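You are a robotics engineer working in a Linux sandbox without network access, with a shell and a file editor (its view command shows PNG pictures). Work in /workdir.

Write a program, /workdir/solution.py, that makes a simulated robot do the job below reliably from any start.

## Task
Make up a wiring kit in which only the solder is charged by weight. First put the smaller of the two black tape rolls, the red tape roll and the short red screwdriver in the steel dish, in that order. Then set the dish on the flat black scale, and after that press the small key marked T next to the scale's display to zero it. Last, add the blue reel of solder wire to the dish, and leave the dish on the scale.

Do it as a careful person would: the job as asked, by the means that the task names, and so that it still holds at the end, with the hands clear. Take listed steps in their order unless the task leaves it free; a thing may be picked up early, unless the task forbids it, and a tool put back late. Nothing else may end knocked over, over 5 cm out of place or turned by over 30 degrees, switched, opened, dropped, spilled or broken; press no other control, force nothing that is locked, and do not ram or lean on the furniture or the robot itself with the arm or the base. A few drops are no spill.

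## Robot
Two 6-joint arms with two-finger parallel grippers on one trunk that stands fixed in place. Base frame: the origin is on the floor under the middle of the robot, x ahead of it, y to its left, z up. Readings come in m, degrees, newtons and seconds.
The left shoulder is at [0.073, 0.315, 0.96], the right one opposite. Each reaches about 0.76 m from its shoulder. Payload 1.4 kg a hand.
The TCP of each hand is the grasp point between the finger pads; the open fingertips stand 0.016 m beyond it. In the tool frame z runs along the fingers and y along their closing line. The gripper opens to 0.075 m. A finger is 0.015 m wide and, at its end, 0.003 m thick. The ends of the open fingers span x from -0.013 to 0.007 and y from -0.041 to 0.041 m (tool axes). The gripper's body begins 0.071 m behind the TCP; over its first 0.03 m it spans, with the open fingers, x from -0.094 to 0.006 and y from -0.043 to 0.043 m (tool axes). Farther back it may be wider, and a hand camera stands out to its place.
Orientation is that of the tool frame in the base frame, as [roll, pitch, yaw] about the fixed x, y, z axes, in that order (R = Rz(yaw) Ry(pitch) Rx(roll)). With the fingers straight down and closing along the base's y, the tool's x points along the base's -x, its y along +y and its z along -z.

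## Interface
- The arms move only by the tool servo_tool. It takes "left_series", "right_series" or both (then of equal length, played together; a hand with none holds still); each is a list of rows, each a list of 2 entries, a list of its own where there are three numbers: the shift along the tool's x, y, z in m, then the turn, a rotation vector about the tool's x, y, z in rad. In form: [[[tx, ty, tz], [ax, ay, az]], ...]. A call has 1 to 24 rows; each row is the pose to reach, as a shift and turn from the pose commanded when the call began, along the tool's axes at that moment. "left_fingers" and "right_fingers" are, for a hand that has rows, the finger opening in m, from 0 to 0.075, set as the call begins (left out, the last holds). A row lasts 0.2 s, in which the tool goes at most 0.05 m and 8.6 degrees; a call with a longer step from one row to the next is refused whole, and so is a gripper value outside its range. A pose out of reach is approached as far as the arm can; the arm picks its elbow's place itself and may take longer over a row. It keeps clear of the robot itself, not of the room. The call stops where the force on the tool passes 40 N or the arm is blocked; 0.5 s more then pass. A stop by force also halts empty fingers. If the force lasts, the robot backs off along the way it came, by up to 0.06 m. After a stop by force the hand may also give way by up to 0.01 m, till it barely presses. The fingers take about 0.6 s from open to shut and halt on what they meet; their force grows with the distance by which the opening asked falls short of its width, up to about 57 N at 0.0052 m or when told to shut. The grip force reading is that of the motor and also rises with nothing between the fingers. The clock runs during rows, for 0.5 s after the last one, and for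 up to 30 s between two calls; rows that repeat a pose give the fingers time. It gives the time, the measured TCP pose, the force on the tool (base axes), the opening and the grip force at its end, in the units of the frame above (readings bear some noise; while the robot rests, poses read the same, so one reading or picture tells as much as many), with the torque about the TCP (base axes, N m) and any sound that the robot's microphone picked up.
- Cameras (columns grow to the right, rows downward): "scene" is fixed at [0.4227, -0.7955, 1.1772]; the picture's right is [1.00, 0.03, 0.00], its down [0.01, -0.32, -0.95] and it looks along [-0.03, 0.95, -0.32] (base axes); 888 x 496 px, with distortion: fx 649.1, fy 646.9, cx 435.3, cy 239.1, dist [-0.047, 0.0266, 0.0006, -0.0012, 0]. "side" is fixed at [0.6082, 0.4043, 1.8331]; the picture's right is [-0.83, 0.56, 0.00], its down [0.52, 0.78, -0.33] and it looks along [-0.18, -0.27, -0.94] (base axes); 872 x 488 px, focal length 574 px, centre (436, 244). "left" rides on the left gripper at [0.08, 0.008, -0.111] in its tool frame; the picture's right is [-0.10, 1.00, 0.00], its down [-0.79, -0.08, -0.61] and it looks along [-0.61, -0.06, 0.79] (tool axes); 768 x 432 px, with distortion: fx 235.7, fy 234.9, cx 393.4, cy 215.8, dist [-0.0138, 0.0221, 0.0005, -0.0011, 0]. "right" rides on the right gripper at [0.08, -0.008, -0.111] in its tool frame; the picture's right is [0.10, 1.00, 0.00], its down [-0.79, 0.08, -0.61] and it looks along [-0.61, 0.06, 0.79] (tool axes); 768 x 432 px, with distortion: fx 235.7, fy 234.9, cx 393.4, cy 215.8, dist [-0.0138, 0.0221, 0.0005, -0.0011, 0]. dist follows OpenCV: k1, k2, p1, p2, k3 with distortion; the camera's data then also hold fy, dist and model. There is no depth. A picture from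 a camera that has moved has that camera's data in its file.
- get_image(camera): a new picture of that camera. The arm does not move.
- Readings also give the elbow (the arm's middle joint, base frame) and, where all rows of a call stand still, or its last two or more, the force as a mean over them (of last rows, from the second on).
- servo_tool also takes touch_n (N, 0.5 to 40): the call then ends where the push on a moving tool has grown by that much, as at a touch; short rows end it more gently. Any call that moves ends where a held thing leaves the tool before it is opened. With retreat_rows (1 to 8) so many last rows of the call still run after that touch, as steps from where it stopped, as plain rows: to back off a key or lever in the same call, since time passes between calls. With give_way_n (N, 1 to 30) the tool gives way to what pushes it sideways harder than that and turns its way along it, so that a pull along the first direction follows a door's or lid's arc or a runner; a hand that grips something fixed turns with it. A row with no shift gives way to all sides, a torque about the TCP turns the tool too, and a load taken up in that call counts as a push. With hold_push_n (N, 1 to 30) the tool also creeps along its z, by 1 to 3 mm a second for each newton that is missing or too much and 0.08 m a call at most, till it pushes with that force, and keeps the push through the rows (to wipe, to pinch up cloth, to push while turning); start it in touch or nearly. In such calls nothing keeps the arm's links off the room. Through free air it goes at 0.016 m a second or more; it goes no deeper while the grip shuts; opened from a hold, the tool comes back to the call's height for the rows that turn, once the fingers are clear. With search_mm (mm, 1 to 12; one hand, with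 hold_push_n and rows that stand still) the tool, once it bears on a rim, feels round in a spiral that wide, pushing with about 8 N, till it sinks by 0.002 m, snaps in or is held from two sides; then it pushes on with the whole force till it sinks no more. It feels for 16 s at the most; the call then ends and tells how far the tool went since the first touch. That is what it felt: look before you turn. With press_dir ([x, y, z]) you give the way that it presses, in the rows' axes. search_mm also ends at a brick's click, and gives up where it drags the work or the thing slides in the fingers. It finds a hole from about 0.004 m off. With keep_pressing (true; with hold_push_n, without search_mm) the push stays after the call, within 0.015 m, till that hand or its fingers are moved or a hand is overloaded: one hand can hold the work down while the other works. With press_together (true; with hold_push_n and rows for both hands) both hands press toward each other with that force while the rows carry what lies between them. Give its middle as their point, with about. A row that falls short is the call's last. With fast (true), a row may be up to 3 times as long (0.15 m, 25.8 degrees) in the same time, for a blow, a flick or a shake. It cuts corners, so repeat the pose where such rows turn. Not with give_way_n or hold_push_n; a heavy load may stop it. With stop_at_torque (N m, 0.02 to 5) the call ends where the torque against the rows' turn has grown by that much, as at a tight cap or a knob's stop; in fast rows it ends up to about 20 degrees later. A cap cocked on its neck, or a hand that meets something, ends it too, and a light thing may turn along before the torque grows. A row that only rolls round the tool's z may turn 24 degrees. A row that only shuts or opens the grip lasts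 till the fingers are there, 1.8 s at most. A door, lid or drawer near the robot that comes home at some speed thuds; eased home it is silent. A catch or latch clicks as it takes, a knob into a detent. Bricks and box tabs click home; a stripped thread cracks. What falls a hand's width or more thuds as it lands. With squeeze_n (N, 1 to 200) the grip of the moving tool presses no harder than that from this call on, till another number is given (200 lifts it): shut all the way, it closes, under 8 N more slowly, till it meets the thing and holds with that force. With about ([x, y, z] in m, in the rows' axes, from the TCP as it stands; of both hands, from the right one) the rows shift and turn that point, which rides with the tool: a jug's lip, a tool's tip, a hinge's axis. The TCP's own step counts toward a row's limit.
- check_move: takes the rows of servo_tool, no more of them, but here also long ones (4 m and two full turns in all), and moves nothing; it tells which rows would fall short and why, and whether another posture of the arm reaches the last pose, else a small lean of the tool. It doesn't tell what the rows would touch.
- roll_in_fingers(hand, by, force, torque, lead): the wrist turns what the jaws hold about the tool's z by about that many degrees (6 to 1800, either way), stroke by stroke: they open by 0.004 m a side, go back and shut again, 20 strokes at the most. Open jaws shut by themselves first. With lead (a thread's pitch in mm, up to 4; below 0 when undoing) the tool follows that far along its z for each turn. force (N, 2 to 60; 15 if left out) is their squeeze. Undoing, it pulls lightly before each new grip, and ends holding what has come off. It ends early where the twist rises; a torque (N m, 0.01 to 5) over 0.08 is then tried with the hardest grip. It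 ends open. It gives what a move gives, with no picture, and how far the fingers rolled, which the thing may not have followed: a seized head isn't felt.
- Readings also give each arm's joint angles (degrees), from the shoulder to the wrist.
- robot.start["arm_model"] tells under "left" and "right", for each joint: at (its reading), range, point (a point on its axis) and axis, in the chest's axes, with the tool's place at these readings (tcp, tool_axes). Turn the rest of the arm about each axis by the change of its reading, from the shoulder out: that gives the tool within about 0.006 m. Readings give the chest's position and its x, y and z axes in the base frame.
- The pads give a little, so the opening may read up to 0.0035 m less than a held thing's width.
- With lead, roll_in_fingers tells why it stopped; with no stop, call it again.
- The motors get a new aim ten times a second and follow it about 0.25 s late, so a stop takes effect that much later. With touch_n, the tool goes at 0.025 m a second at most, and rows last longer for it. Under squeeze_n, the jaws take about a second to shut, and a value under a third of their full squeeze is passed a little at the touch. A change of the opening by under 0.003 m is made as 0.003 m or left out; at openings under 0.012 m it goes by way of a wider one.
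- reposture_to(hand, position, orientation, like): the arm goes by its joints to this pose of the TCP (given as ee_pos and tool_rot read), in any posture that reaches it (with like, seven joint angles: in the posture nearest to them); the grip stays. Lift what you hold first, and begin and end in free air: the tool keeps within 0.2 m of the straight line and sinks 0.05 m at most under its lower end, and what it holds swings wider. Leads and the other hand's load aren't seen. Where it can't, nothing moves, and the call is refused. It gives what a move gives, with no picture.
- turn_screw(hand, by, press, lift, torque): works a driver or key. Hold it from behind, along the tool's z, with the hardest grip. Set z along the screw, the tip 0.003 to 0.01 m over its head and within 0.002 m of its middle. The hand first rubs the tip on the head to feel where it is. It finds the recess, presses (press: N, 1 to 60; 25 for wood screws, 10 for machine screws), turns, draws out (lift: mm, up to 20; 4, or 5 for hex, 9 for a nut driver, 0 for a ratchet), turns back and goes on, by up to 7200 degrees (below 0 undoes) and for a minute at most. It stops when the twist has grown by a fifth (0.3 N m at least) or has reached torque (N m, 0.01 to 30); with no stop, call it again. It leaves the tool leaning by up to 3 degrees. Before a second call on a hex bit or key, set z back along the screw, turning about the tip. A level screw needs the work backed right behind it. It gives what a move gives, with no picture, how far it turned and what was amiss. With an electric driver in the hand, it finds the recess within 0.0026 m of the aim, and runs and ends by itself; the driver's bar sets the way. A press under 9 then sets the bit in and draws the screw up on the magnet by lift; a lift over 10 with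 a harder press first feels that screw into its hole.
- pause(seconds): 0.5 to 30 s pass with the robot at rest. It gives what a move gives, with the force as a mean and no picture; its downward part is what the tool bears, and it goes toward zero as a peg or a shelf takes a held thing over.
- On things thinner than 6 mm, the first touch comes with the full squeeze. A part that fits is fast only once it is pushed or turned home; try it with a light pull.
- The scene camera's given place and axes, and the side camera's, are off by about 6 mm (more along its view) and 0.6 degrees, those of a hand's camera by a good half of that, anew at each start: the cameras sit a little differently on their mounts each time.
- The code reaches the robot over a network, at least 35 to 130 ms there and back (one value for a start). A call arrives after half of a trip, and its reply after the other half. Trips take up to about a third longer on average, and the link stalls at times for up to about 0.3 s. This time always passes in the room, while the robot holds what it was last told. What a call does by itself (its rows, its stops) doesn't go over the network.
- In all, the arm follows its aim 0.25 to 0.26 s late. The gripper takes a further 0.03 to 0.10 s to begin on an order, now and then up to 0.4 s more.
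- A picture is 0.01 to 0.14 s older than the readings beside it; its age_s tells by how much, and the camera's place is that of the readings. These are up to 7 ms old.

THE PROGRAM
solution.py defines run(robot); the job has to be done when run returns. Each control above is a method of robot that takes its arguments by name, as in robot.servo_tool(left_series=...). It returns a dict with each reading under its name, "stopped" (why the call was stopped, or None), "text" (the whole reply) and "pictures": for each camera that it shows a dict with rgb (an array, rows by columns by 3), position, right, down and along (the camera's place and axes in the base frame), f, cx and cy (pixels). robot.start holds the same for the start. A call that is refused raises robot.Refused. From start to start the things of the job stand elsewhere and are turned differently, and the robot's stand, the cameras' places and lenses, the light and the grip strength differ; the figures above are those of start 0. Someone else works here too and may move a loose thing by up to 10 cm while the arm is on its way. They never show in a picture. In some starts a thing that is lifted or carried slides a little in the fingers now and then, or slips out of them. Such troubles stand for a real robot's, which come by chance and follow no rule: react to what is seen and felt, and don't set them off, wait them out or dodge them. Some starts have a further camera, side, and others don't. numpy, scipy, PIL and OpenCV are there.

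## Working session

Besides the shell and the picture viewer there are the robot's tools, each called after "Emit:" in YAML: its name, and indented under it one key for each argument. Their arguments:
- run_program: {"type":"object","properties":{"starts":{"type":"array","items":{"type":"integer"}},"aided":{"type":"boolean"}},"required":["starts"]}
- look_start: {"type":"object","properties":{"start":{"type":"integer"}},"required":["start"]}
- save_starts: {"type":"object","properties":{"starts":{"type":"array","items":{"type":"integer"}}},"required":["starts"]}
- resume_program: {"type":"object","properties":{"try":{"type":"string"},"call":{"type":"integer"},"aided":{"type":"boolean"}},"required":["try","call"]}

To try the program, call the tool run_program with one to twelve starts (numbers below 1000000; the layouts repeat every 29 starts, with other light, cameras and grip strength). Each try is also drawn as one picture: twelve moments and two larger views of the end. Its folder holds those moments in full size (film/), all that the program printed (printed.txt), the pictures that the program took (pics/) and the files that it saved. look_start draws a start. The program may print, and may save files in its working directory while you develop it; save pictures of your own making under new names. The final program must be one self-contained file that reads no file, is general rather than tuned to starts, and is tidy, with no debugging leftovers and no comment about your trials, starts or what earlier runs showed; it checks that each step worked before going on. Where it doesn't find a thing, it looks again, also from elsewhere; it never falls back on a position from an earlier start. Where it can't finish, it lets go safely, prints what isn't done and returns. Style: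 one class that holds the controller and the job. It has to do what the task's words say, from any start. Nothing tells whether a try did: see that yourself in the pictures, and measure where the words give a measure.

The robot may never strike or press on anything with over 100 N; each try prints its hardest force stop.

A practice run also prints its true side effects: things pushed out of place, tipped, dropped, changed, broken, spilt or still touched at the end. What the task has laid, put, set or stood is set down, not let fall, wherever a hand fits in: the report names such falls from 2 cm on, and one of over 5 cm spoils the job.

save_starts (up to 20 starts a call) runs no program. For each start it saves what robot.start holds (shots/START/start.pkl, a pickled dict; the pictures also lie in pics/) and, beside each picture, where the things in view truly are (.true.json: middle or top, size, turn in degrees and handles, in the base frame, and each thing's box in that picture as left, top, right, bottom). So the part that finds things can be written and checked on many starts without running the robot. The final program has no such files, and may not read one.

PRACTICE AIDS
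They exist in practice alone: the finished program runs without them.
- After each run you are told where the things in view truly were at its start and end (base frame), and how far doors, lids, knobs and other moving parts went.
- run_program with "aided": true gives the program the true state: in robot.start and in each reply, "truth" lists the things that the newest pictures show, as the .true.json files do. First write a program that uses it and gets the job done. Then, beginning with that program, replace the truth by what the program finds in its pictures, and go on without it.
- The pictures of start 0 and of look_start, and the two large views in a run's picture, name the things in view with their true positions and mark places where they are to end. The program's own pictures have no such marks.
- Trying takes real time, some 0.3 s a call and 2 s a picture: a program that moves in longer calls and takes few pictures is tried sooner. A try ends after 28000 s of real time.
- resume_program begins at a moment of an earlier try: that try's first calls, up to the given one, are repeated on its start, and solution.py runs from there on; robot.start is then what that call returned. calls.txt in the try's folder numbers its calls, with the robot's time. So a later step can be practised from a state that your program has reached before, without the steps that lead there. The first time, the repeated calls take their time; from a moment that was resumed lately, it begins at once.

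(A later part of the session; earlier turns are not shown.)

```bash
cd /workdir; cat src/f_motion.py
```

```text
class WiringKit:
    """The controller and the job."""

    def __init__(self, robot):
        self.robot, self.reply = robot, robot.start
        chest = make_pose(np.transpose(self.reply["chest axes"]), self.reply["chest position"])
        self.arms = {}
        for hand in SIDES:
            arm = self.arms[hand] = read_arm(self.reply["arm_model"][hand], chest)
            arm.command = self.reading(hand)
            arm.mount = np.linalg.inv(arm.command) @ camera_pose(self.reply["pictures"][hand])
            arm.errors, arm.residual = np.zeros(18), np.zeros(6)
        self.bench, self.clutter, self.landmarks = NOMINAL_BENCH, None, None
        self.poses, self.contents, self.held = {}, [], None

    # ---------------------------------------------------------------- motion

    def reading(self, hand):
        rotation = Rotation.from_euler("xyz", self.reply[hand + "_tool_rot"], degrees=True)
        return make_pose(rotation.as_matrix(), self.reply[hand + "_ee_pos"])

    def angles(self, hand):
        return np.radians(self.reply[hand + "_joint angles"])[JOINTS]

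    def gap(self, hand):
        return self.reply[hand + "_finger_gap"]

    def tool(self, hand):
        """Where the tool truly is."""
        arm = self.arms[hand]
        return nudged(true_tool(arm, self.angles(hand), self.reading(hand), arm.errors), arm.residual)

    def reading_for(self, hand, poses):
        """What the tool reads when it truly is at these poses."""
        arm = self.arms[hand]
        poses = nudged(poses, -arm.residual)
        angles = inverse(arm, poses)[0]
        read = forward(arm, angles - joint_errors(arm, angles, arm.errors))[0]
        return read @ np.linalg.inv(forward(arm, angles)[0]) @ poses

    def servo(self, hand, commands, speed, **options):
        """Lead the commanded pose through these poses, easing in and out."""
        arm = self.arms[hand]
        corners = np.concatenate([[arm.command], commands])
        legs = difference(corners[1:], corners[:-1])
        marks = np.r_[0, np.cumsum(np.maximum(norm(legs[:, :3], axis=1), 0.35 * norm(legs[:, 3:], axis=1)) + 1e-9)]
        count = int(1.25 * marks[-1] / (0.2 * speed)) + 1
        time = np.arange(1, count + 1) / count
        place = np.interp(marks[-1] * (time - 0.25 * np.sin(2 * np.pi * time) / (2 * np.pi)), marks, range(len(marks)))
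        leg = np.minimum(place.astype(int), len(legs) - 1)
        rows = nudged(corners[leg], legs[leg] * (place - leg)[:, None])
        for batch in np.array_split(rows, -(-count // 24)):
            steps = difference(batch, arm.command).reshape(-1, 2, 3) @ arm.command[:3, :3]
            self.reply = self.robot.servo_tool(**{hand + "_series": steps.tolist()}, **options)
            arm.command = self.reading(hand) if self.reply["stopped"] or "out of reach" in self.reply["text"] else batch[-1]
            if self.reply["stopped"]:
                raise RuntimeError(f"the {hand} arm was stopped: {self.reply['stopped']}")

    def fingers(self, hand, opening):
        self.servo(hand, [self.arms[hand].command], 0.1, **{hand + "_fingers": float(np.clip(opening, 0, OPEN))})

    def settle(self, hand, goal, tolerance=0.0015, give=0.02):
        """Make up for the soft joints till the tool is at the goal, or trails its command by give. Returns what is left."""
        arm = self.arms[hand]
        for _ in range(7):
            error = difference(goal, self.tool(hand))
            lag = difference(arm.command, self.reading(hand))[:3]
            if np.abs(error * [1, 1, 1, 0.06, 0.06, 0.06]).max() < tolerance or lag @ unit(error[:3]) > give:
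                break
            self.servo(hand, [nudged(arm.command, error)], 0.05)
        return difference(goal, self.tool(hand))[:3]

    def arc(self, hand, start, end):
        """Poses on the way from start to end when all joints turn evenly, which never leads out of reach."""
        first, last = inverse(self.arms[hand], np.array([start, end]))[0]
        return forward(self.arms[hand], np.linspace(first, last, 13)[1:])[0]

    def swing(self, hand, place):
        """Go to one of the fixed places above the clutter."""
        path = self.arc(hand, self.tool(hand), tool_pose(place[:3], *place[3:]))
        self.servo(hand, self.reading_for(hand, path), 0.18)

    def park(self, hand):
        self.swing(hand, PARKED[hand])

    # ----------------------------------------------------------- calibration

    def picture(self, hand):
        """A picture from the hand's camera, with its pose as far as it is known."""
        arm = self.arms[hand]
        shot = self.robot.get_image(camera=hand)["pictures"][hand]
        lens = np.array([[shot["f"], 0, shot["cx"]], [0, shot.get("fy", shot["f"]), shot["cy"]], [0, 0, 1]])
        view = Record(hand=hand, rgb=np.asarray(shot["rgb"], np.uint8), lens=lens, mount=arm.mount,
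                      dist=np.array(shot.get("dist", [0] * 5), float), angles=self.angles(hand),
                      reading=camera_pose(shot) @ np.linalg.inv(arm.mount))
        view.pose = true_camera(arm, view, arm.errors)
        view.clear = clear_part(view, nudged(arm.mount, arm.errors[12:]), gripper_parts(self.gap(hand)) + self.load(hand))
        arm.view = view
        return view

    def survey(self):
        """Picture the bench from both hands."""
        views = []
        self.park("right")
        for hand, arm in self.arms.items():
            for place in SURVEY[hand]:
                self.swing(hand, place)
                views.append(self.picture(hand))
            self.park(hand)
            arm.tips = find_fingertips([view for view in views if view.hand == hand])
        return views

    def model_misfit(self, views, errors):
        """How badly these arm errors explain the cameras' poses and the fingertips, in units of the spreads."""
        misfits, extras = [], []
        for (hand, arm), own in zip(self.arms.items(), errors.reshape(2, -1)):
            mine = [view for view in views if view.hand == hand]
            stack = Record(mount=arm.mount, angles=np.array([view.angles for view in mine]),
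                           reading=np.array([view.reading for view in mine]))
            misfits.append(difference(np.array([view.pose for view in mine]), true_camera(arm, stack, own)) / POSE_SPREAD)
            extras += [own / ERROR_SPREAD, ray_misfit(nudged(arm.mount, own[12:]), arm.tips, FINGERTIPS)[0] / 1.5]
        return np.concatenate([part.ravel() for part in misfits + extras])

    def calibrate(self, views):
        """Fit the cameras' poses, the landmarks that they share and the errors of both arms together."""
        features = [find_features(view, self.bench) for view in views]
        picture, landmark = link_features(features)
        used = landmark >= 0
        picture, landmark = picture[used], landmark[used]
        rays, places, looks = (np.concatenate([getattr(found, key) for found in features])[used]
                               for key in ("rays", "places", "looks"))
        count, size = landmark.max() + 1, 6 * len(views)
        points, errors = np.zeros((count, 3)), np.zeros(36)
        points[landmark] = places
        for turn in range(36):
            poses = np.array([view.pose for view in views])
            misfit, by_camera, by_point = ray_misfit(poses[picture], rays, points[landmark])
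            weight = (1 + (norm(misfit, axis=1) / max(1.4, 40 * 0.8 ** turn)) ** 2)[:, None, None] ** -0.5
            by_camera, by_point, weighted = by_camera * weight, by_point * weight, (misfit * weight[:, 0]).ravel()
            firmness = np.tile((10 + 1e5 * 0.6 ** turn) * np.eye(3), (count, 1, 1))
            np.add.at(firmness, landmark, np.swapaxes(by_point, 1, 2) @ by_point)
            give = block_matrix(np.linalg.inv(firmness), np.arange(count), count)
            by_camera = block_matrix(by_camera, picture, len(views) + 6)
            by_point = block_matrix(by_point, landmark, count)
            coupling, pull = by_camera.T @ by_point, by_point.T @ weighted
            model, by_error = slopes(lambda trial: self.model_misfit(views, trial), errors)
            by_model = np.c_[np.eye(len(model), size) / np.tile(POSE_SPREAD, len(views)), by_error]
            normal = (by_camera.T @ by_camera - coupling @ give @ coupling.T).toarray() + by_model.T @ by_model
            step = -np.linalg.solve(normal, by_camera.T @ weighted - coupling @ (give @ pull) + by_model.T @ model)
            points -= (give @ (pull + coupling.T @ step)).reshape(-1, 3)
            errors += step[size:]
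            for view, pose in zip(views, nudged(poses, step[:size].reshape(-1, 6))):
                view.pose = pose
        for arm, own in zip(self.arms.values(), errors.reshape(2, -1)):
            arm.errors = own
        for view in views:
            view.clear = clear_part(view, nudged(view.mount, self.arms[view.hand].errors[12:]), gripper_parts(OPEN))
        fits = norm(misfit, axis=1) < 2.5
        fits &= np.bincount(landmark[fits], minlength=count)[landmark] >= 3
        self.landmarks = Record(points=points[landmark[fits]], looks=looks[fits])

    def look(self, hand):
        """A picture whose pose is fixed by the landmarks in it; this also corrects the arm's model here."""
        arm, view = self.arms[hand], self.picture(hand)
        expected = view.pose
        found, marks = find_features(view, self.bench), self.landmarks
        towards = unit(marks.points - expected[:3, 3]) @ expected[:3, :3]
        likeness = (found.looks @ marks.looks.T) * (found.rays @ towards.T > np.cos(0.06))
        alike = likeness.max(1) > 0.9
        rays, points = found.rays[alike], marks.points[likeness.argmax(1)[alike]]
        for turn in range(15):
            misfit, by_camera, _ = ray_misfit(view.pose, rays, points)
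            weight = 0.5 / (1 + (norm(misfit, axis=1) / max(2.5, 20 * 0.75 ** turn)) ** 2)[:, None, None]
            rows = np.r_[(by_camera * weight).reshape(-1, 6), np.diag(0.5 / POSE_SPREAD)]
            misfits = np.r_[(misfit * weight[:, 0]).ravel(), difference(view.pose, expected) * 0.5 / POSE_SPREAD]
            view.pose = nudged(view.pose, -np.linalg.lstsq(rows, misfits, rcond=None)[0])
        to_tool = np.linalg.inv(nudged(arm.mount, arm.errors[12:]))
        arm.residual = difference(view.pose @ to_tool, expected @ to_tool)
        view.support = int((norm(misfit, axis=1) < 3).sum())
        add_channels(view, self.bench)
        return view
```

```bash
cd /workdir; cat src/g_plan.py src/h_job.py
```

```text
    # -------------------------------------------------------------- planning

    def holds(self, hand):
        return self.held is not None and self.held.hand == hand

    def load(self, hand):
        """A list with the points of what this hand holds, in the tool frame."""
        return [transform(self.held.pose, THINGS[self.held.name].solid)] if self.holds(hand) else []

    def outline(self, hand, gap):
        return np.concatenate([gripper_outline(gap)] + [points[::7] for points in self.load(hand)])

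    def obstacles(self, *ignored):
        """The clutter and the things of the job, as far as they are at rest."""
        if self.held:
            ignored += (self.held.name, *(self.contents if self.held.name == "dish" else []))
        solids = [transform(pose, THINGS[name].solid) for name, pose in self.poses.items() if name not in ignored]
        fence = fence_behind(self.poses["scale"], self.outward)
        return KDTree(np.concatenate([self.clutter, fence] + solids), compact_nodes=False, balanced_tree=False)

    def strain(self, hand, poses):
        """A cost for poses near the limits of the joints, which soars for those out of reach."""
        margin = inverse(self.arms[hand], poses)[1]
        return np.maximum(1 - margin / 12, 0) ** 2 * 3 + np.maximum(3 - margin, 0) * 5

    def goal_costs(self, hand, goals, gap, *ignored):
        """How awkward each goal is for the hand to come down to."""
        routes = shifted(goals[:, None], np.outer([0, HOVER], UP))
        costs = self.strain(hand, routes).max(1)
        near = costs < costs.min() + 30
        costs[near] += crowding(goals[near], self.outline(hand, gap), self.obstacles(*ignored), self.bench, 0.018)
        return np.where(near, costs, np.inf)

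    def travel(self, hand, goal):
        """Go to the goal by a way that is no higher than it must be to clear everything."""
        arm, start = self.arms[hand], self.tool(hand)
        shares = np.r_[0, 0, 0, np.linspace(0, 1, 13), 1, 1, 1]
        raised = np.r_[0.25, 0.5, 0.75, np.ones(13), 2 / 3, 1 / 3, 0]
        if self.holds(hand) and self.held.name == "dish":
            line = blend(start, goal, shares[:, None])
        else:
            line = np.r_[[start], self.arc(hand, start, goal)][np.int32(np.round(12 * shares))]
        line[-4:] = goal
        lowest = min(start[2, 3], goal[2, 3])
        rise, pull = lattice(np.arange(0, 0.15, 0.015), [0, 0.03, 0.07]).T[:, :, None, None]
        inward = unit((arm.points[0] - line[:, :3, 3]) * [1, 1, 0])
        paths = shifted(line, raised[:, None] * (np.maximum(lowest + rise - line[:, 2:3, 3], 0) * UP + pull * inward))
        costs = self.strain(hand, paths).max(1) + 15 * (rise + pull).ravel()
        costs += crowding(paths, self.outline(hand, self.gap(hand)), self.obstacles(), self.bench, 0.035).sum(1) / 4
        self.servo(hand, self.reading_for(hand, paths[costs.argmin()]), 0.08 if self.holds(hand) else 0.15)

    def viewpoint(self, hand, target, radius, earlier):
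        """A free pose from which the hand's camera sees the target well, from another side than the earlier views."""
        arm, tool = self.arms[hand], self.tool(hand)
        spread = np.linspace(-0.14, 0.14, 8)
        places = lattice(target[0] + spread, target[1] + spread, self.bench + np.array([0.14, 0.18]))[:, None]
        turns = bearing(target - arm.points[0]) + np.arange(-90, 91, 30)
        if self.holds(hand):
            turns = level_pose([0, 0, 0], turns - bearing(tool[:3, 1]) + 90) @ tool
        else:
            turns = tool_pose([0, 0, 0], *lattice(turns, [0, 15, 30], [-25, 0, 25]).T)
        poses = make_pose(turns[:, :3, :3], places).reshape(-1, 4, 4)
        camera = Record(pose=arm.mount, lens=arm.view.lens, dist=arm.view.dist, rgb=arm.view.rgb)
        clear = clear_part(camera, arm.mount, gripper_parts(self.gap(hand)) + self.load(hand))
        seen = sample(clear, project(camera, transform(np.linalg.inv(poses), target + ring(radius + 0.01, 12)))).mean(1)
        offsets = (poses @ arm.mount)[:, :3, 3] - target
        costs = -4 * seen ** 3 * np.sqrt(view_worth(offsets))
        costs += 0.3 * norm(difference(poses, tool) * [3, 3, 3, 1, 1, 1], axis=1)
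        for view in earlier:
            costs += 8 * np.maximum(0.55 - norm(unit(offsets) - unit(view.pose[:3, 3] - target), axis=1), 0)
        best = np.argsort(costs)[:1200]
        poses, obstacles = poses[best], self.obstacles()
        costs = costs[best] + self.strain(hand, poses)
        costs += crowding(poses, self.outline(hand, self.gap(hand)), obstacles, self.bench, 0.04)
        sight = target + offsets[best, None] * np.linspace(0.3, 0.8, 12)[:, None]
        costs += 2 * np.isfinite(obstacles.query(sight, distance_upper_bound=0.012)[0]).any(1)
        return poses[costs.argmin()]

    def nearest_hand(self, point):
        return min(SIDES, key=lambda hand: norm(self.arms[hand].points[0] - point))

    def plan_grasp(self, name):
        """Hand, pose and opening to take a thing from its sides, with the fingertips just over what it lies on."""
        thing, pose = THINGS[name], self.poses[name]
        hand, opening = self.nearest_hand(self.poses["dish"][:3, 3]), min(2 * thing.radius + 0.02, OPEN)
        if thing.turns == 1:
            angles = lattice(np.arange(0, 360, 10), np.arange(0, 45, 8), [0])
        else:
            angles = lattice(bearing(pose[:3, 0]) + np.array([-5, 0, 5, 180]), np.arange(0, 58, 3), np.arange(-12, 13, 6))
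        turns = tool_pose([0, 0, 0], *angles.T)
        tips = transform(turns, lattice([FINGER[0][1], FINGER_BACK], [0], [FINGER[0][0]]) - PAD)[..., 2].min(1)
        middle = pose[:3, 3] + (0.004 * pose[:3, 0] if thing.turns > 1 else 0)
        grasps = shifted(turns, middle + np.outer(0.004 - thing.height - tips, UP) - turns[:, :3, :3] @ PAD)
        costs = self.goal_costs(hand, grasps, opening, name) + (angles[:, 1] / 30) ** 2 + (angles[:, 2] / 12) ** 2
        return hand, grasps[costs.argmin()], opening

    def pinches(self, dish):
        """Poses with the dish's wall between the fingers: a row for each place on the rim, a column for each grip."""
        around, side, lean = np.moveaxis(lattice(np.arange(0, 360, 15), [-1, 1], np.arange(0, 31, 10)).reshape(24, -1, 3), -1, 0)
        wall = (DISH_RIM + DISH_FLOOR) / 2 * direction(around) - DISH_DEPTH / 2 * UP
        turns = tool_pose([0, 0, 0], around + 90 * side, lean, -DISH_FLARE * side)
        return dish @ shifted(turns, wall - turns[..., :3, :3] @ PAD)

    def plan_pinch(self):
        """Hand, pose and opening to take the dish by its wall such that it can be set on the scale as well."""
        opening, plans = 0.024, []
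        here, there = self.pinches(self.poses["dish"]), self.pinches(self.seats_on_scale()[0, 0])
        for hand in SIDES:
            take, leave = (self.goal_costs(hand, poses.reshape(-1, 4, 4), opening, "dish").reshape(poses.shape[:2])
                           + self.strain(hand, shifted(poses, 0.08 * UP)) / 3 for poses in (here, there))
            costs = take + leave.min(0)
            plans.append((costs.min(), hand, here.reshape(-1, 4, 4)[costs.argmin()], opening))
        return min(plans, key=lambda plan: plan[0])[1:]

    def seats_on_scale(self):
        """Poses for the dish on the scale, a little away from display and key: a row for each spot, a column for each turn."""
        spots = SCALE_MIDDLE + patch([0, -0.012], [0.015, 0.005, 0.025]) + THINGS["dish"].height * UP
        return level_pose(transform(self.poses["scale"], spots)[:, None], np.arange(0, 360, 10))

    def seats_in_dish(self, name):
        """Poses for a thing in the dish: the rolls side by side at its far wall, the screwdriver on them, the reel beside."""
        thing, dish = THINGS[name], self.poses["dish"]
        if name == "screwdriver":
            black, red = self.poses["black tape"][:3, 3], self.poses["red tape"][:3, 3]
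            height = dish[2, 3] - DISH_DEPTH + THINGS["black tape"].height + thing.height
            return level_pose([*red[:2], height], bearing(black - red) + np.array([0, -8, 8]))
        spots = patch(*[np.arange(-0.04, 0.041, 0.001)] * 2)
        room = DISH_FLOOR - norm(spots, axis=1)
        spots = transform(dish, spots + (thing.height - DISH_DEPTH) * UP)
        for other in self.contents:
            room = np.minimum(room, cdist(spots[:, :2], transform(self.poses[other], THINGS[other].solid)[:, :2]).min(1))
        if name in ROLL_SIDES:
            wish = direction(bearing(dish[:3, 3]) + self.outward * ROLL_SIDES[name])
            room = np.minimum(room, thing.radius + 0.003) + 0.2 * spots @ wish
        return level_pose(spots[room.argmax()], np.arange(0, 360, 10))

    def plan_release(self, seats, *ignored):
        """Hand, pose and opening to leave the held thing at one of these poses."""
        hand = self.held.hand
        goals, opening = seats.reshape(-1, 4, 4) @ np.linalg.inv(self.held.pose), self.gap(hand) + 0.012
        costs = self.goal_costs(hand, goals, opening, *ignored) + 0.5 * norm(difference(goals, self.tool(hand))[:, 3:], axis=1)
        return hand, goals[costs.argmin()], opening

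    def plan_press(self):
        """Hand, pose and opening to set the shut fingers' tips on the key."""
        key = transform(self.poses["scale"], KEY[None])[0]
        hand, angles = self.nearest_hand(key), lattice(np.arange(0, 360, 15), [0, 8, 16, 24], [-16, -8, 0, 8, 16])
        turns = tool_pose([0, 0, 0], *angles.T)
        goals = shifted(turns, key - turns[:, :3, :3] @ [0.001, 0, FINGER[0][0]])
        costs = self.goal_costs(hand, goals, 0, "scale") + (norm(angles[:, 1:], axis=1) / 15) ** 2
        costs += crowding(goals, gripper_outline(0), self.obstacles("scale"), 0, 0.04) / 4
        return hand, goals[costs.argmin()], 0

    # ---------------------------------------------------------------- finding

    def take_stock(self):
        """Survey the bench, find the things of the job and map the rest."""
        views = self.survey()
        self.calibrate(views)
        for view in views:
            add_channels(view, self.bench)
        found = {name: search(thing, views, *WORKSPACE, self.levels(name)) for name, thing in THINGS.items()}
        self.poses = {name: pose for name, (pose, _) in found.items()}
        self.bench = np.median([pose[2, 3] - THINGS[name].height for name, pose in self.poses.items()])
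        self.outward = np.sign(self.poses["scale"][1, 3] - self.poses["dish"][1, 3])
        clutter = find_clutter(views, self.bench)
        for name, pose in self.poses.items():
            solid = KDTree(transform(pose, THINGS[name].solid)[:, :2])
            clutter = clutter[(solid.query(clutter[:, :2])[0] > 0.007) | (clutter[:, 2] > pose[2, 3] + 0.02)]
        self.clutter = clutter
        self.scores = {name: score for name, (_, score) in found.items()}

    def levels(self, name):
        """Heights at which a thing's origin may be: on the bench, or on something flat."""
        return self.bench + THINGS[name].height + np.array([0, 0.017])

    def note_pose(self, name, pose):
        """Remember where a thing is; what lies in the dish goes with it."""
        motion = pose @ np.linalg.inv(self.poses[name])
        for each in [name] + (self.contents if name == "dish" else []):
            self.poses[each] = motion @ self.poses[each]

    def confirm(self, name, view):
        """Whether this view shows the thing where it is thought to be; small shifts are taken over."""
        cues = SCALE_OUTLINE if name == "scale" and self.held else THINGS[name].cues
        pose, score = refine(cues, self.poses[name], [view], [0.002, 0.002, 0, 0, 0, 0])
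        if score < 0.55 or norm(pose[:3, 3] - self.poses[name][:3, 3]) > 0.006:
            return False
        self.note_pose(name, pose)
        return True

    def find(self, hand, name):
        """Look for a thing around its last known place from several sides, and wider if that fails. Returns the views."""
        thing, views, middle = THINGS[name], [], self.poses[name][:3, 3]
        for count in range(5):
            self.travel(hand, self.viewpoint(hand, middle, thing.radius, views))
            views.append(self.look(hand))
            reach = 0.13 + 0.05 * count
            levels = np.r_[self.levels(name), self.poses[name][2, 3]]
            pose, score = search(thing, views, middle - reach, middle + reach, levels)
            if score > 0.55:
                if count:
                    self.note_pose(name, pose if thing.turns > 1 else make_pose(self.poses[name][:3, :3], pose[:3, 3]))
                    return views
                middle = pose[:3, 3]
        raise RuntimeError(f"the {name} is not to be seen")

    # --------------------------------------------------------------- handling

    def approach(self, name, plan):
        """Hover over the planned goal at a thing, make sure the thing is still there, and plan anew if it is not."""
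        trusted = False
        for _ in range(TRIES):
            hand, goal, opening = plan()
            before = self.poses[name]
            for other in SIDES:
                if other != hand:
                    self.withdraw(other)
            self.travel(hand, shifted(goal, HOVER * UP))
            if not self.held:
                self.fingers(hand, opening)
            self.settle(hand, shifted(goal, HOVER * UP), 0.003)
            if self.confirm(name, self.look(hand)) or trusted:
                return hand, self.poses[name] @ np.linalg.inv(before) @ goal, opening
            self.find(hand, name)
            trusted = norm(self.poses[name][:3, 3] - before[:3, 3]) < 0.006
        raise RuntimeError(f"the {name} does not stay in its place")

    def withdraw(self, hand):
        parked = tool_pose(PARKED[hand][:3], *PARKED[hand][3:])
        if norm(self.tool(hand)[:3, 3] - parked[:3, 3]) > 0.05:
            self.travel(hand, parked)

    def lower(self, hand, goal):
        """Come down on the goal in short steps. Returns how far above it the tool was held up."""
        for height in (0.028, 0.012):
            self.settle(hand, shifted(goal, height * UP), 0.002)
        return -self.settle(hand, goal)[2]

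    def rise(self, hand, height=HOVER):
        goal = shifted(self.tool(hand), height * UP)
        self.servo(hand, [shifted(self.arms[hand].command, height * UP)], 0.05)
        self.settle(hand, goal, 0.005)

    def grips(self, hand, name):
        return name == "dish" or abs(self.gap(hand) - 2 * THINGS[name].radius) < 0.007

    def pick(self, name, plan):
        hand, goal, _ = self.approach(name, plan)
        if self.lower(hand, goal) > 0.007:
            raise RuntimeError(f"the fingers meet something on the way to the {name}")
        self.fingers(hand, 0)
        if not self.grips(hand, name):
            raise RuntimeError(f"the fingers missed the {name}")
        grip = np.linalg.inv(self.tool(hand)) @ self.poses[name]
        grip[1, 3] *= name == "dish"
        self.held = Record(name=name, hand=hand, pose=grip, origin=self.poses[name])
        self.rise(hand)
        if not self.grips(hand, name):
            raise RuntimeError(f"the {name} slipped out")

    def set_down(self, hand, goal, opening):
        self.lower(hand, shifted(goal, -0.002 * UP))
        self.note_pose(self.held.name, self.tool(hand) @ self.held.pose)
        self.fingers(hand, opening)
        self.held = None
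        self.rise(hand)

    # ---------------------------------------------------------------- the job

    def put_in_dish(self, name):
        if not self.held:
            self.pick(name, lambda: self.plan_grasp(name))
        hand, goal, opening = self.approach("dish", lambda: self.plan_release(self.seats_in_dish(name)))
        self.set_down(hand, goal, opening)
        self.contents.append(name)
        self.fingers(hand, OPEN)
        views = self.find(hand, "dish")

    def move_dish(self):
        if not self.held:
            self.pick("dish", self.plan_pinch)
        self.look(self.held.hand)
        hand, goal, opening = self.approach("scale", lambda: self.plan_release(self.seats_on_scale(), "scale"))
        self.set_down(hand, goal, 0.024)
        self.withdraw(hand)
        self.find(self.nearest_hand(self.poses["dish"][:3, 3]), "dish")

    def zero_scale(self):
        hand, goal, _ = self.approach("scale", self.plan_press)
        self.lower(hand, shifted(goal, 0.003 * UP))
        self.settle(hand, shifted(goal, -0.008 * UP))
        self.rise(hand)
        self.fingers(hand, OPEN)
        self.find(hand, "scale")

    def work(self):
        self.take_stock()
        for name in ("black tape", "red tape", "screwdriver"):
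            self.put_in_dish(name)
        self.move_dish()
        self.zero_scale()
        self.put_in_dish("reel")
        for hand in SIDES:
            self.withdraw(hand)


def run(robot):
    WiringKit(robot).work()
```

```bash
cd /workdir; cat build.py; cat exp/e2.py; cat tools/tracer.py; cat tools/dev.py; cat tools/lk.py; cat tools/calls.py; cat tools/lg.sh; cat /tmp/dry.py; ls runs runs/010_start0
```

```text
"""build.py [experiment.py]: solution.py = parts (+ recorder and experiment)"""
import sys, glob
src=''.join(open(f).read() for f in sorted(glob.glob('/workdir/src/*.py')))
open('/workdir/core.py','w').write(src)
if len(sys.argv)>1:
    if sys.argv[1]=='-': sys.exit()
    src+='\n\nimport sys; sys.path.insert(0,"/workdir/tools")\nfrom hook import Recorder\n'+open(sys.argv[1]).read()
open('/workdir/solution.py','w').write(src)
from tracer import traced
def run(robot):
    traced(globals(),robot,Recorder,lambda k:k.work())
# development only: logs the steps of the job
import numpy as np, pickle, time, sys, traceback
def install(K,R,G):
    """wrap methods of class K with logging to recorder R; G: globals of the solution"""
    looks=[]; depth=[0]
    def fp(p):
        z=p[:3,2]; h=G['bearing'](p[:3,1])-90
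        return f'({p[0,3]:.4f},{p[1,3]:.4f},{p[2,3]:.4f} h{G["wrapped"](h):.0f} lean{np.degrees(np.arcsin(np.clip(z@G["direction"](h),-1,1))):.0f} tilt{-np.degrees(np.arcsin(np.clip(z@G["direction"](h+90),-1,1))):.0f})'
    def f(a):
        if isinstance(a,np.ndarray):
            if a.shape==(4,4): return fp(a) if a[2,2]<0 else f'[{a[0,3]:.4f},{a[1,3]:.4f},{a[2,3]:.4f} y{G["bearing"](a[:3,0]):.0f} t{np.degrees(a[0,2]):.0f},{np.degrees(a[1,2]):.0f}]'
            return str((a*1000).round(1)) if a.size<=6 else f'<{a.shape}>'
        if isinstance(a,(tuple,)): return ' '.join(f(x) for x in a)
        if isinstance(a,list): return f'<{len(a)}>'
        if isinstance(a,(float,np.floating)): return f'{a:.4f}'
        if isinstance(a,(str,bool,int,np.bool_)): return str(a)
        return ''
    def wrap(name,extra=None,before=False):
        if not hasattr(K,name): return
        g=getattr(K,name)
        def w(s,*a,**k):
            if before: R.note(' '*depth[0]+'>'+name,f(a))
            depth[0]+=1; n=len(R.log)
            try: r=g(s,*a,**k)
            except RuntimeError as e:
                R.note(' '*depth[0]+name,'RAISED',e); raise
            finally: depth[0]-=1
            if not before or extra: R.note(' '*depth[0]+name,f(a),'->',f(r),extra(s,a,r,len(R.log)-n) if extra else '')
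            return r
        setattr(K,name,w)
    def lag(s,a,r,n):
        h=a[0]; return f'n={n} lag={f(G["difference"](s.arms[h].command,s.reading(h))[:3])} F={s.reply[h+"_contact_force"]}'
    def look(s,a,r,n):
        d={k:v for k,v in vars(r).items() if k not in('rgb','channels','clear')}
        d.update(call=len(R.log)-1,gap=s.gap(a[0]),load=s.load(a[0]),held=s.held,poses=dict(s.poses),truth=dict(R.truth),errors=s.arms[a[0]].errors,tool=s.tool(a[0]),bench=s.bench,index=sum(1 for x in R.log if x[0]=='get_image'))
        if s.held: d['held']=G['Record'](**vars(s.held))
        looks.append(d); return f'#{len(looks)-1} res={(s.arms[a[0]].residual*[1e3,1e3,1e3,57,57,57]).round(1)}'
    def stock(s,a,r,n):
        pickle.dump(dict(poses=s.poses,clutter=s.clutter,bench=s.bench,landmarks=s.landmarks,errors={h:s.arms[h].errors for h in s.arms},outward=s.outward),open('stock.pkl','wb'))
        return f'bench {s.bench:.4f} '+' '.join(f'{n}{f(p)}' for n,p in s.poses.items())
    for n in 'put_in_dish move_dish zero_scale pick set_down approach recover give_up check_contents'.split(): wrap(n,before=True)
    for n in 'plan_grasp plan_pinch plan_release plan_press lower confirm shows_zero'.split(): wrap(n)
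    wrap('travel',lambda s,a,r,n:f'n={n} off={f(G["difference"](s.tool(a[0]),a[1])[:3])}')
    wrap('settle',lag); wrap('look',look); wrap('take_stock',stock); wrap('fingers',lambda s,a,r,n:f'gap {s.gap(a[0])} {s.reply[a[0]+"_gripper_force"]}')
    wrap('find',lambda s,a,r,n:f(s.poses[a[1]]),True); wrap('measure_grip',lambda s,a,r,n:f(s.tool(s.held.hand)@s.held.pose) if s.held else 'lost')
    names={id(t.cues):n for n,t in G['THINGS'].items()}
    inside=[0]
    def wrapf(name):
        g=G[name]
        def w(*a):
            inside[0]+=1; r=g(*a); inside[0]-=1
            if not inside[0]:
                cues=a[0].cues if name=='search' else a[0]
                R.note(' '*depth[0]+name,names.get(id(cues),'?'),f(r[0]),f'{r[1]:.2f}',(f'shift {f(r[0][:3,3]-a[1][:3,3])}' if name=='refine' else f'views {len(a[1])}'))
            return r
        G[name]=w
    wrapf('search'); wrapf('refine')
    return looks
def traced(G,robot,Recorder,body):
    R=Recorder(robot); K=G['WiringKit']; looks=install(K,R,G)
    try: body(K(R))
    except Exception: R.note(traceback.format_exc()); print(traceback.format_exc()[-300:])
    finally: R.save(); pickle.dump(looks,open('looks.pkl','wb'))
import sys, time, pickle, glob, os; sys.path[:0]=['/workdir','/workdir/tools']
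import core; from core import *
from hook import *; from mont import mont
np.set_printoptions(linewidth=200,suppress=True,precision=1)
def surveyed(run):
    R=Replay(run); k=WiringKit(R); return R,k,k.survey()
class Dry:
    """kinematic stand-in: checks row limits and reach"""
    class Refused(Exception): pass
    def __init__(s,start):
        s.start=start; s.r=dict(start); s.k=WiringKit(s); s.cmd={h:s.k.reading(h) for h in SIDES}; s.path=[]
    def servo_tool(s,**k):
        s.r=dict(s.r,stopped=None,text='')
        for h in SIDES:
            if h+'_series' not in k: continue
            rows=np.array(k[h+'_series']); assert 1<=len(rows)<=24
            P=s.cmd[h]@make_pose(Rotation.from_rotvec(rows[:,1]).as_matrix(),rows[:,0]); A=np.concatenate([[s.cmd[h]],P]); d=difference(A[1:],A[:-1])
            assert norm(d[:,:3],axis=1).max()<0.05 and np.degrees(norm(d[:,3:],axis=1).max())<8.6,(norm(d[:,:3],axis=1).max(),np.degrees(norm(d[:,3:],axis=1).max()))
            q,m=inverse(s.k.arms[h],P)
            if m.min()<0: print('OUT OF REACH',h,m.min(),P[m.argmin(),:3,3])
            s.cmd[h]=P[-1]; s.path+=[(h,p) for p in P]
            s.r[h+'_ee_pos']=P[-1,:3,3]; s.r[h+'_tool_rot']=Rotation.from_matrix(P[-1,:3,:3]).as_euler('xyz',degrees=True); s.r[h+'_joint angles']=np.insert(np.degrees(q[-1]),2,0)
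        return s.r
def calibrated(run,fresh=False):
    f=run+'/cal.pkl'; R=Replay(run); k=WiringKit(R); V=k.survey()
    if os.path.exists(f) and not fresh:
        poses,errs,k.landmarks=pickle.load(open(f,'rb'))
        for h in errs: k.arms[h].errors=errs[h]
        for v,p in zip(V,poses): v.pose=p; v.clear=clear_part(v,nudged(v.mount,errs[v.hand][12:]),gripper_parts(OPEN))
    else:
        k.calibrate(V); pickle.dump(([v.pose for v in V],{h:a.errors for h,a in k.arms.items()},k.landmarks),open(f,'wb'))
    return R,k,V
def later(R,k):
    """remaining looks of a run"""
    out=[]
    while R.i<R.stop:
        n,kw,r=R.L[R.i+1]
        if n=='get_image':
            v=k.look(kw['camera']); v.call=R.i; v.truth=dict(R.truth); out.append(v)
        else: k.reply=getattr(R,n)()
    return out
def bgr(v): return v.rgb[...,::-1].copy()
def up(im): return np.ascontiguousarray(np.swapaxes(im,0,1)[::-1,::-1])
TN={'black tape':'black tape','red tape':'red tape','screwdriver':'short screwdriver','reel':'solder reel','dish':'steel parts dish','scale':'kitchen scale'}
def trueplace(name,tr):
    t=tr[TN[name]]; c=np.array(t['centre']); y=t.get('yaw',0)
    if name=='scale': return np.r_[c+[0,0,0.009]-0.0857*direction(y+90.),y]
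    if name=='screwdriver': return np.r_[c-0.028*direction(y+107.)+[0,0,0.0035],y+107]
    if name=='reel': return np.r_[c+[0,0,0.005]-0.0045*direction(float(y)),0]
    return np.r_[c+[0,0,t['size'][2]/2],0]

def pl(pose): return np.r_[pose[:3,3],bearing(pose[:3,0])]
def perr(pose,tp):
    e=(pl(pose)-tp)*[1e3,1e3,1e3,1]; e[3]=wrapped(e[3]); return e
def looks(run,which=None):
    """the looks of a traced run, with pictures"""
    run=run if '/' in run else '/workdir/runs/'+run
    Ls=pickle.load(open(run+'/looks.pkl','rb')); F=sorted([f for f in glob.glob(run+'/pics/*.png') if not os.path.basename(f).startswith('000')],key=lambda f:int(os.path.basename(f).split('_')[0]))
    off=len(F)-Ls[-1]['index']; out=[]
    for i in (range(len(Ls)) if which is None else which):
        v=Record(**Ls[i]); v.rgb=cv2.imread(F[v.index-1])[...,::-1].copy(); v.n=i
        v.clear=clear_part(v,nudged(v.mount,v.errors[12:]),gripper_parts(v.gap)+v.load); add_channels(v,v.bench); out.append(v)
    return out
def drawn(v,mask=True,things=True):
    im=bgr(v)
    if mask: cv2.drawContours(im,cv2.findContours(np.uint8(v.clear<0.5),cv2.RETR_LIST,cv2.CHAIN_APPROX_NONE)[0],-1,(255,255,0),1)
    for n,p in (v.poses.items() if things else []):
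        if v.held and v.held.name==n: p=v.tool@v.held.pose
        th=THINGS[n]; pts={'scale':np.r_[box_edge(.03,.012,0,0),[KEY],SCALE_MIDDLE+box_edge(*SCALE_HALF,0,0)],'screwdriver':np.r_[handle_side(1,0),handle_side(-1,0)]}.get(n,ring(th.radius,24))
        for q in project(v,transform(p,pts)): cv2.circle(im,np.int32(q.round()),1,(255,0,255),-1)
    return im
def joint_log(run,hand):
    """call, rows, commanded joints (per row), read joints"""
    L=pickle.load(open(f'/workdir/runs/{run}/log.pkl','rb')); k=WiringKit(Record(start=L[0][2])); arm=k.arms[hand]; cmd=arm.command; out=[]
    for i,(n,kw,r) in enumerate(L):
        if n not in('servo_tool','pause'): continue
        k.reply=r
        if n=='pause': P=cmd[None]
        elif hand+'_series' not in kw: continue
        else:
            rows=np.array(kw[hand+'_series']); P=cmd@make_pose(Rotation.from_rotvec(rows[:,1]).as_matrix(),rows[:,0])
        rd=k.reading(hand); cmd=rd if r['stopped'] or 'out of reach' in r['text'] else P[-1]
        q=np.degrees(inverse(arm,np.r_[P,[rd]])[0]); out.append(Record(call=i,c=q[:-1],q=q[-1],raw=np.degrees(k.angles(hand)),t=r['time_s'],reading=rd,command=cmd,reply=r))
    return out,arm
import sys; sys.path[:0]=['/workdir/tools']
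from dev import *
# lk.py run cols scale i j k ...
W=looks(sys.argv[1],[int(a) for a in sys.argv[4:]]); mont([drawn(v) for v in W],int(sys.argv[2]),'/workdir/view/a.png',float(sys.argv[3]),[f'#{v.n} call {v.call}' for v in W])
import sys; sys.path[:0]=['/workdir/tools']
from dev import *
# calls.py run hand from to [thing]
L=pickle.load(open(f'/workdir/runs/{sys.argv[1]}/log.pkl','rb')); h=sys.argv[2]
for i in range(int(sys.argv[3]),int(sys.argv[4])+1):
    n,k,r=L[i]
    if n!='servo_tool' or h+'_series' not in k: continue
    rows=np.array(k[h+'_series']); Rm=Rotation.from_euler('xyz',r[h+'_tool_rot'],degrees=True).as_matrix()
    t=[f"{t['centre']} t{t.get('tilt')}" for t in r.get('truth') or [] if len(sys.argv)>5 and sys.argv[5] in t['name']]
    print(i,len(rows),'d',Rm@rows[-1,0]*1e3,np.degrees(Rm@rows[-1,1]),'at',np.array(r[h+'_ee_pos'])*1e3,np.degrees(Rm[:2,2]),'q',np.delete(r[h+'_joint angles'],2)[1:5],'Fz',r[h+'_contact_force'][2],'g',r[h+'_finger_gap'],*t,r['stopped'] or '','OOR' if 'out of reach' in r['text'] else '')
#!/bin/bash
# lg.sh run from to [grep -v pattern]
sed 's/^\[\([0-9]*\) [0-9]*s\]/\1/' /workdir/runs/$1/log.txt | awk -v a=${2:-0} -v b=${3:-9999} '$1>=a && $1<=b' | grep -v "${4:-XXXX}" | sed 's/ \+/ /g; s/0\.\([0-9]\{3\}\)[0-9]/.\1/g' | cut -c1-170
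import sys; sys.path[:0]=['/workdir/tools']
from dev import *; import tracer
run=sys.argv[1]
R,k0,V=calibrated(run)
D=Dry(R.start); D.log=[]; D.truth={}; t0=time.time(); D.note=lambda *a: print(f'{time.time()-t0:.0f}s',*a) if 'settle' not in a[0] and 'fingers' not in a[0] else 0
K=WiringKit
def look(s,h):
    a=s.arms[h]; a.view=V[0]; return Record(pose=s.tool(h)@a.mount)
K.look=look; K.confirm=lambda *a:True; K.grips=lambda *a:True
def fingers(s,h,o): D.r[h+'_finger_gap']=o; D.r[h+'_gripper_force']=0; s.reply=D.r
K.fingers=fingers
op=K.pick
def pick(s,n,p): op(s,n,p); fingers(s,s.held.hand,2*THINGS[n].radius*(n!='dish'))
K.pick=pick
def find(s,h,n):
    W=[]
    for i in range(2): s.travel(h,s.viewpoint(h,s.poses[n][:3,3],THINGS[n].radius,W)); W.append(s.look(h))
K.find=find
K.survey=lambda s:V
def cal(s,v):
    s.landmarks=k0.landmarks
    for h in SIDES: s.park(h); s.arms[h].view=V[0]
K.calibrate=cal
os.chdir('/tmp'); tracer.install(K,D,vars(core))
k=K(D); k.work()
pickle.dump(D.path,open('/tmp/path.pkl','wb'))
runs:
003_start0
004_start0
004_start2
004_start3
004_start9
005_start0
005_start7
006_start0
007_start0
008_start1
008_start12
008_start19
008_start25
008_start3
008_start9
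009_start1
009_start12
009_start19
009_start3
009_start9
010_start0
010_start19

runs/010_start0:
calls.txt
film
film.png
log.pkl
log.txt
looks.pkl
pics
printed.txt
solution.py
stock.pkl
```

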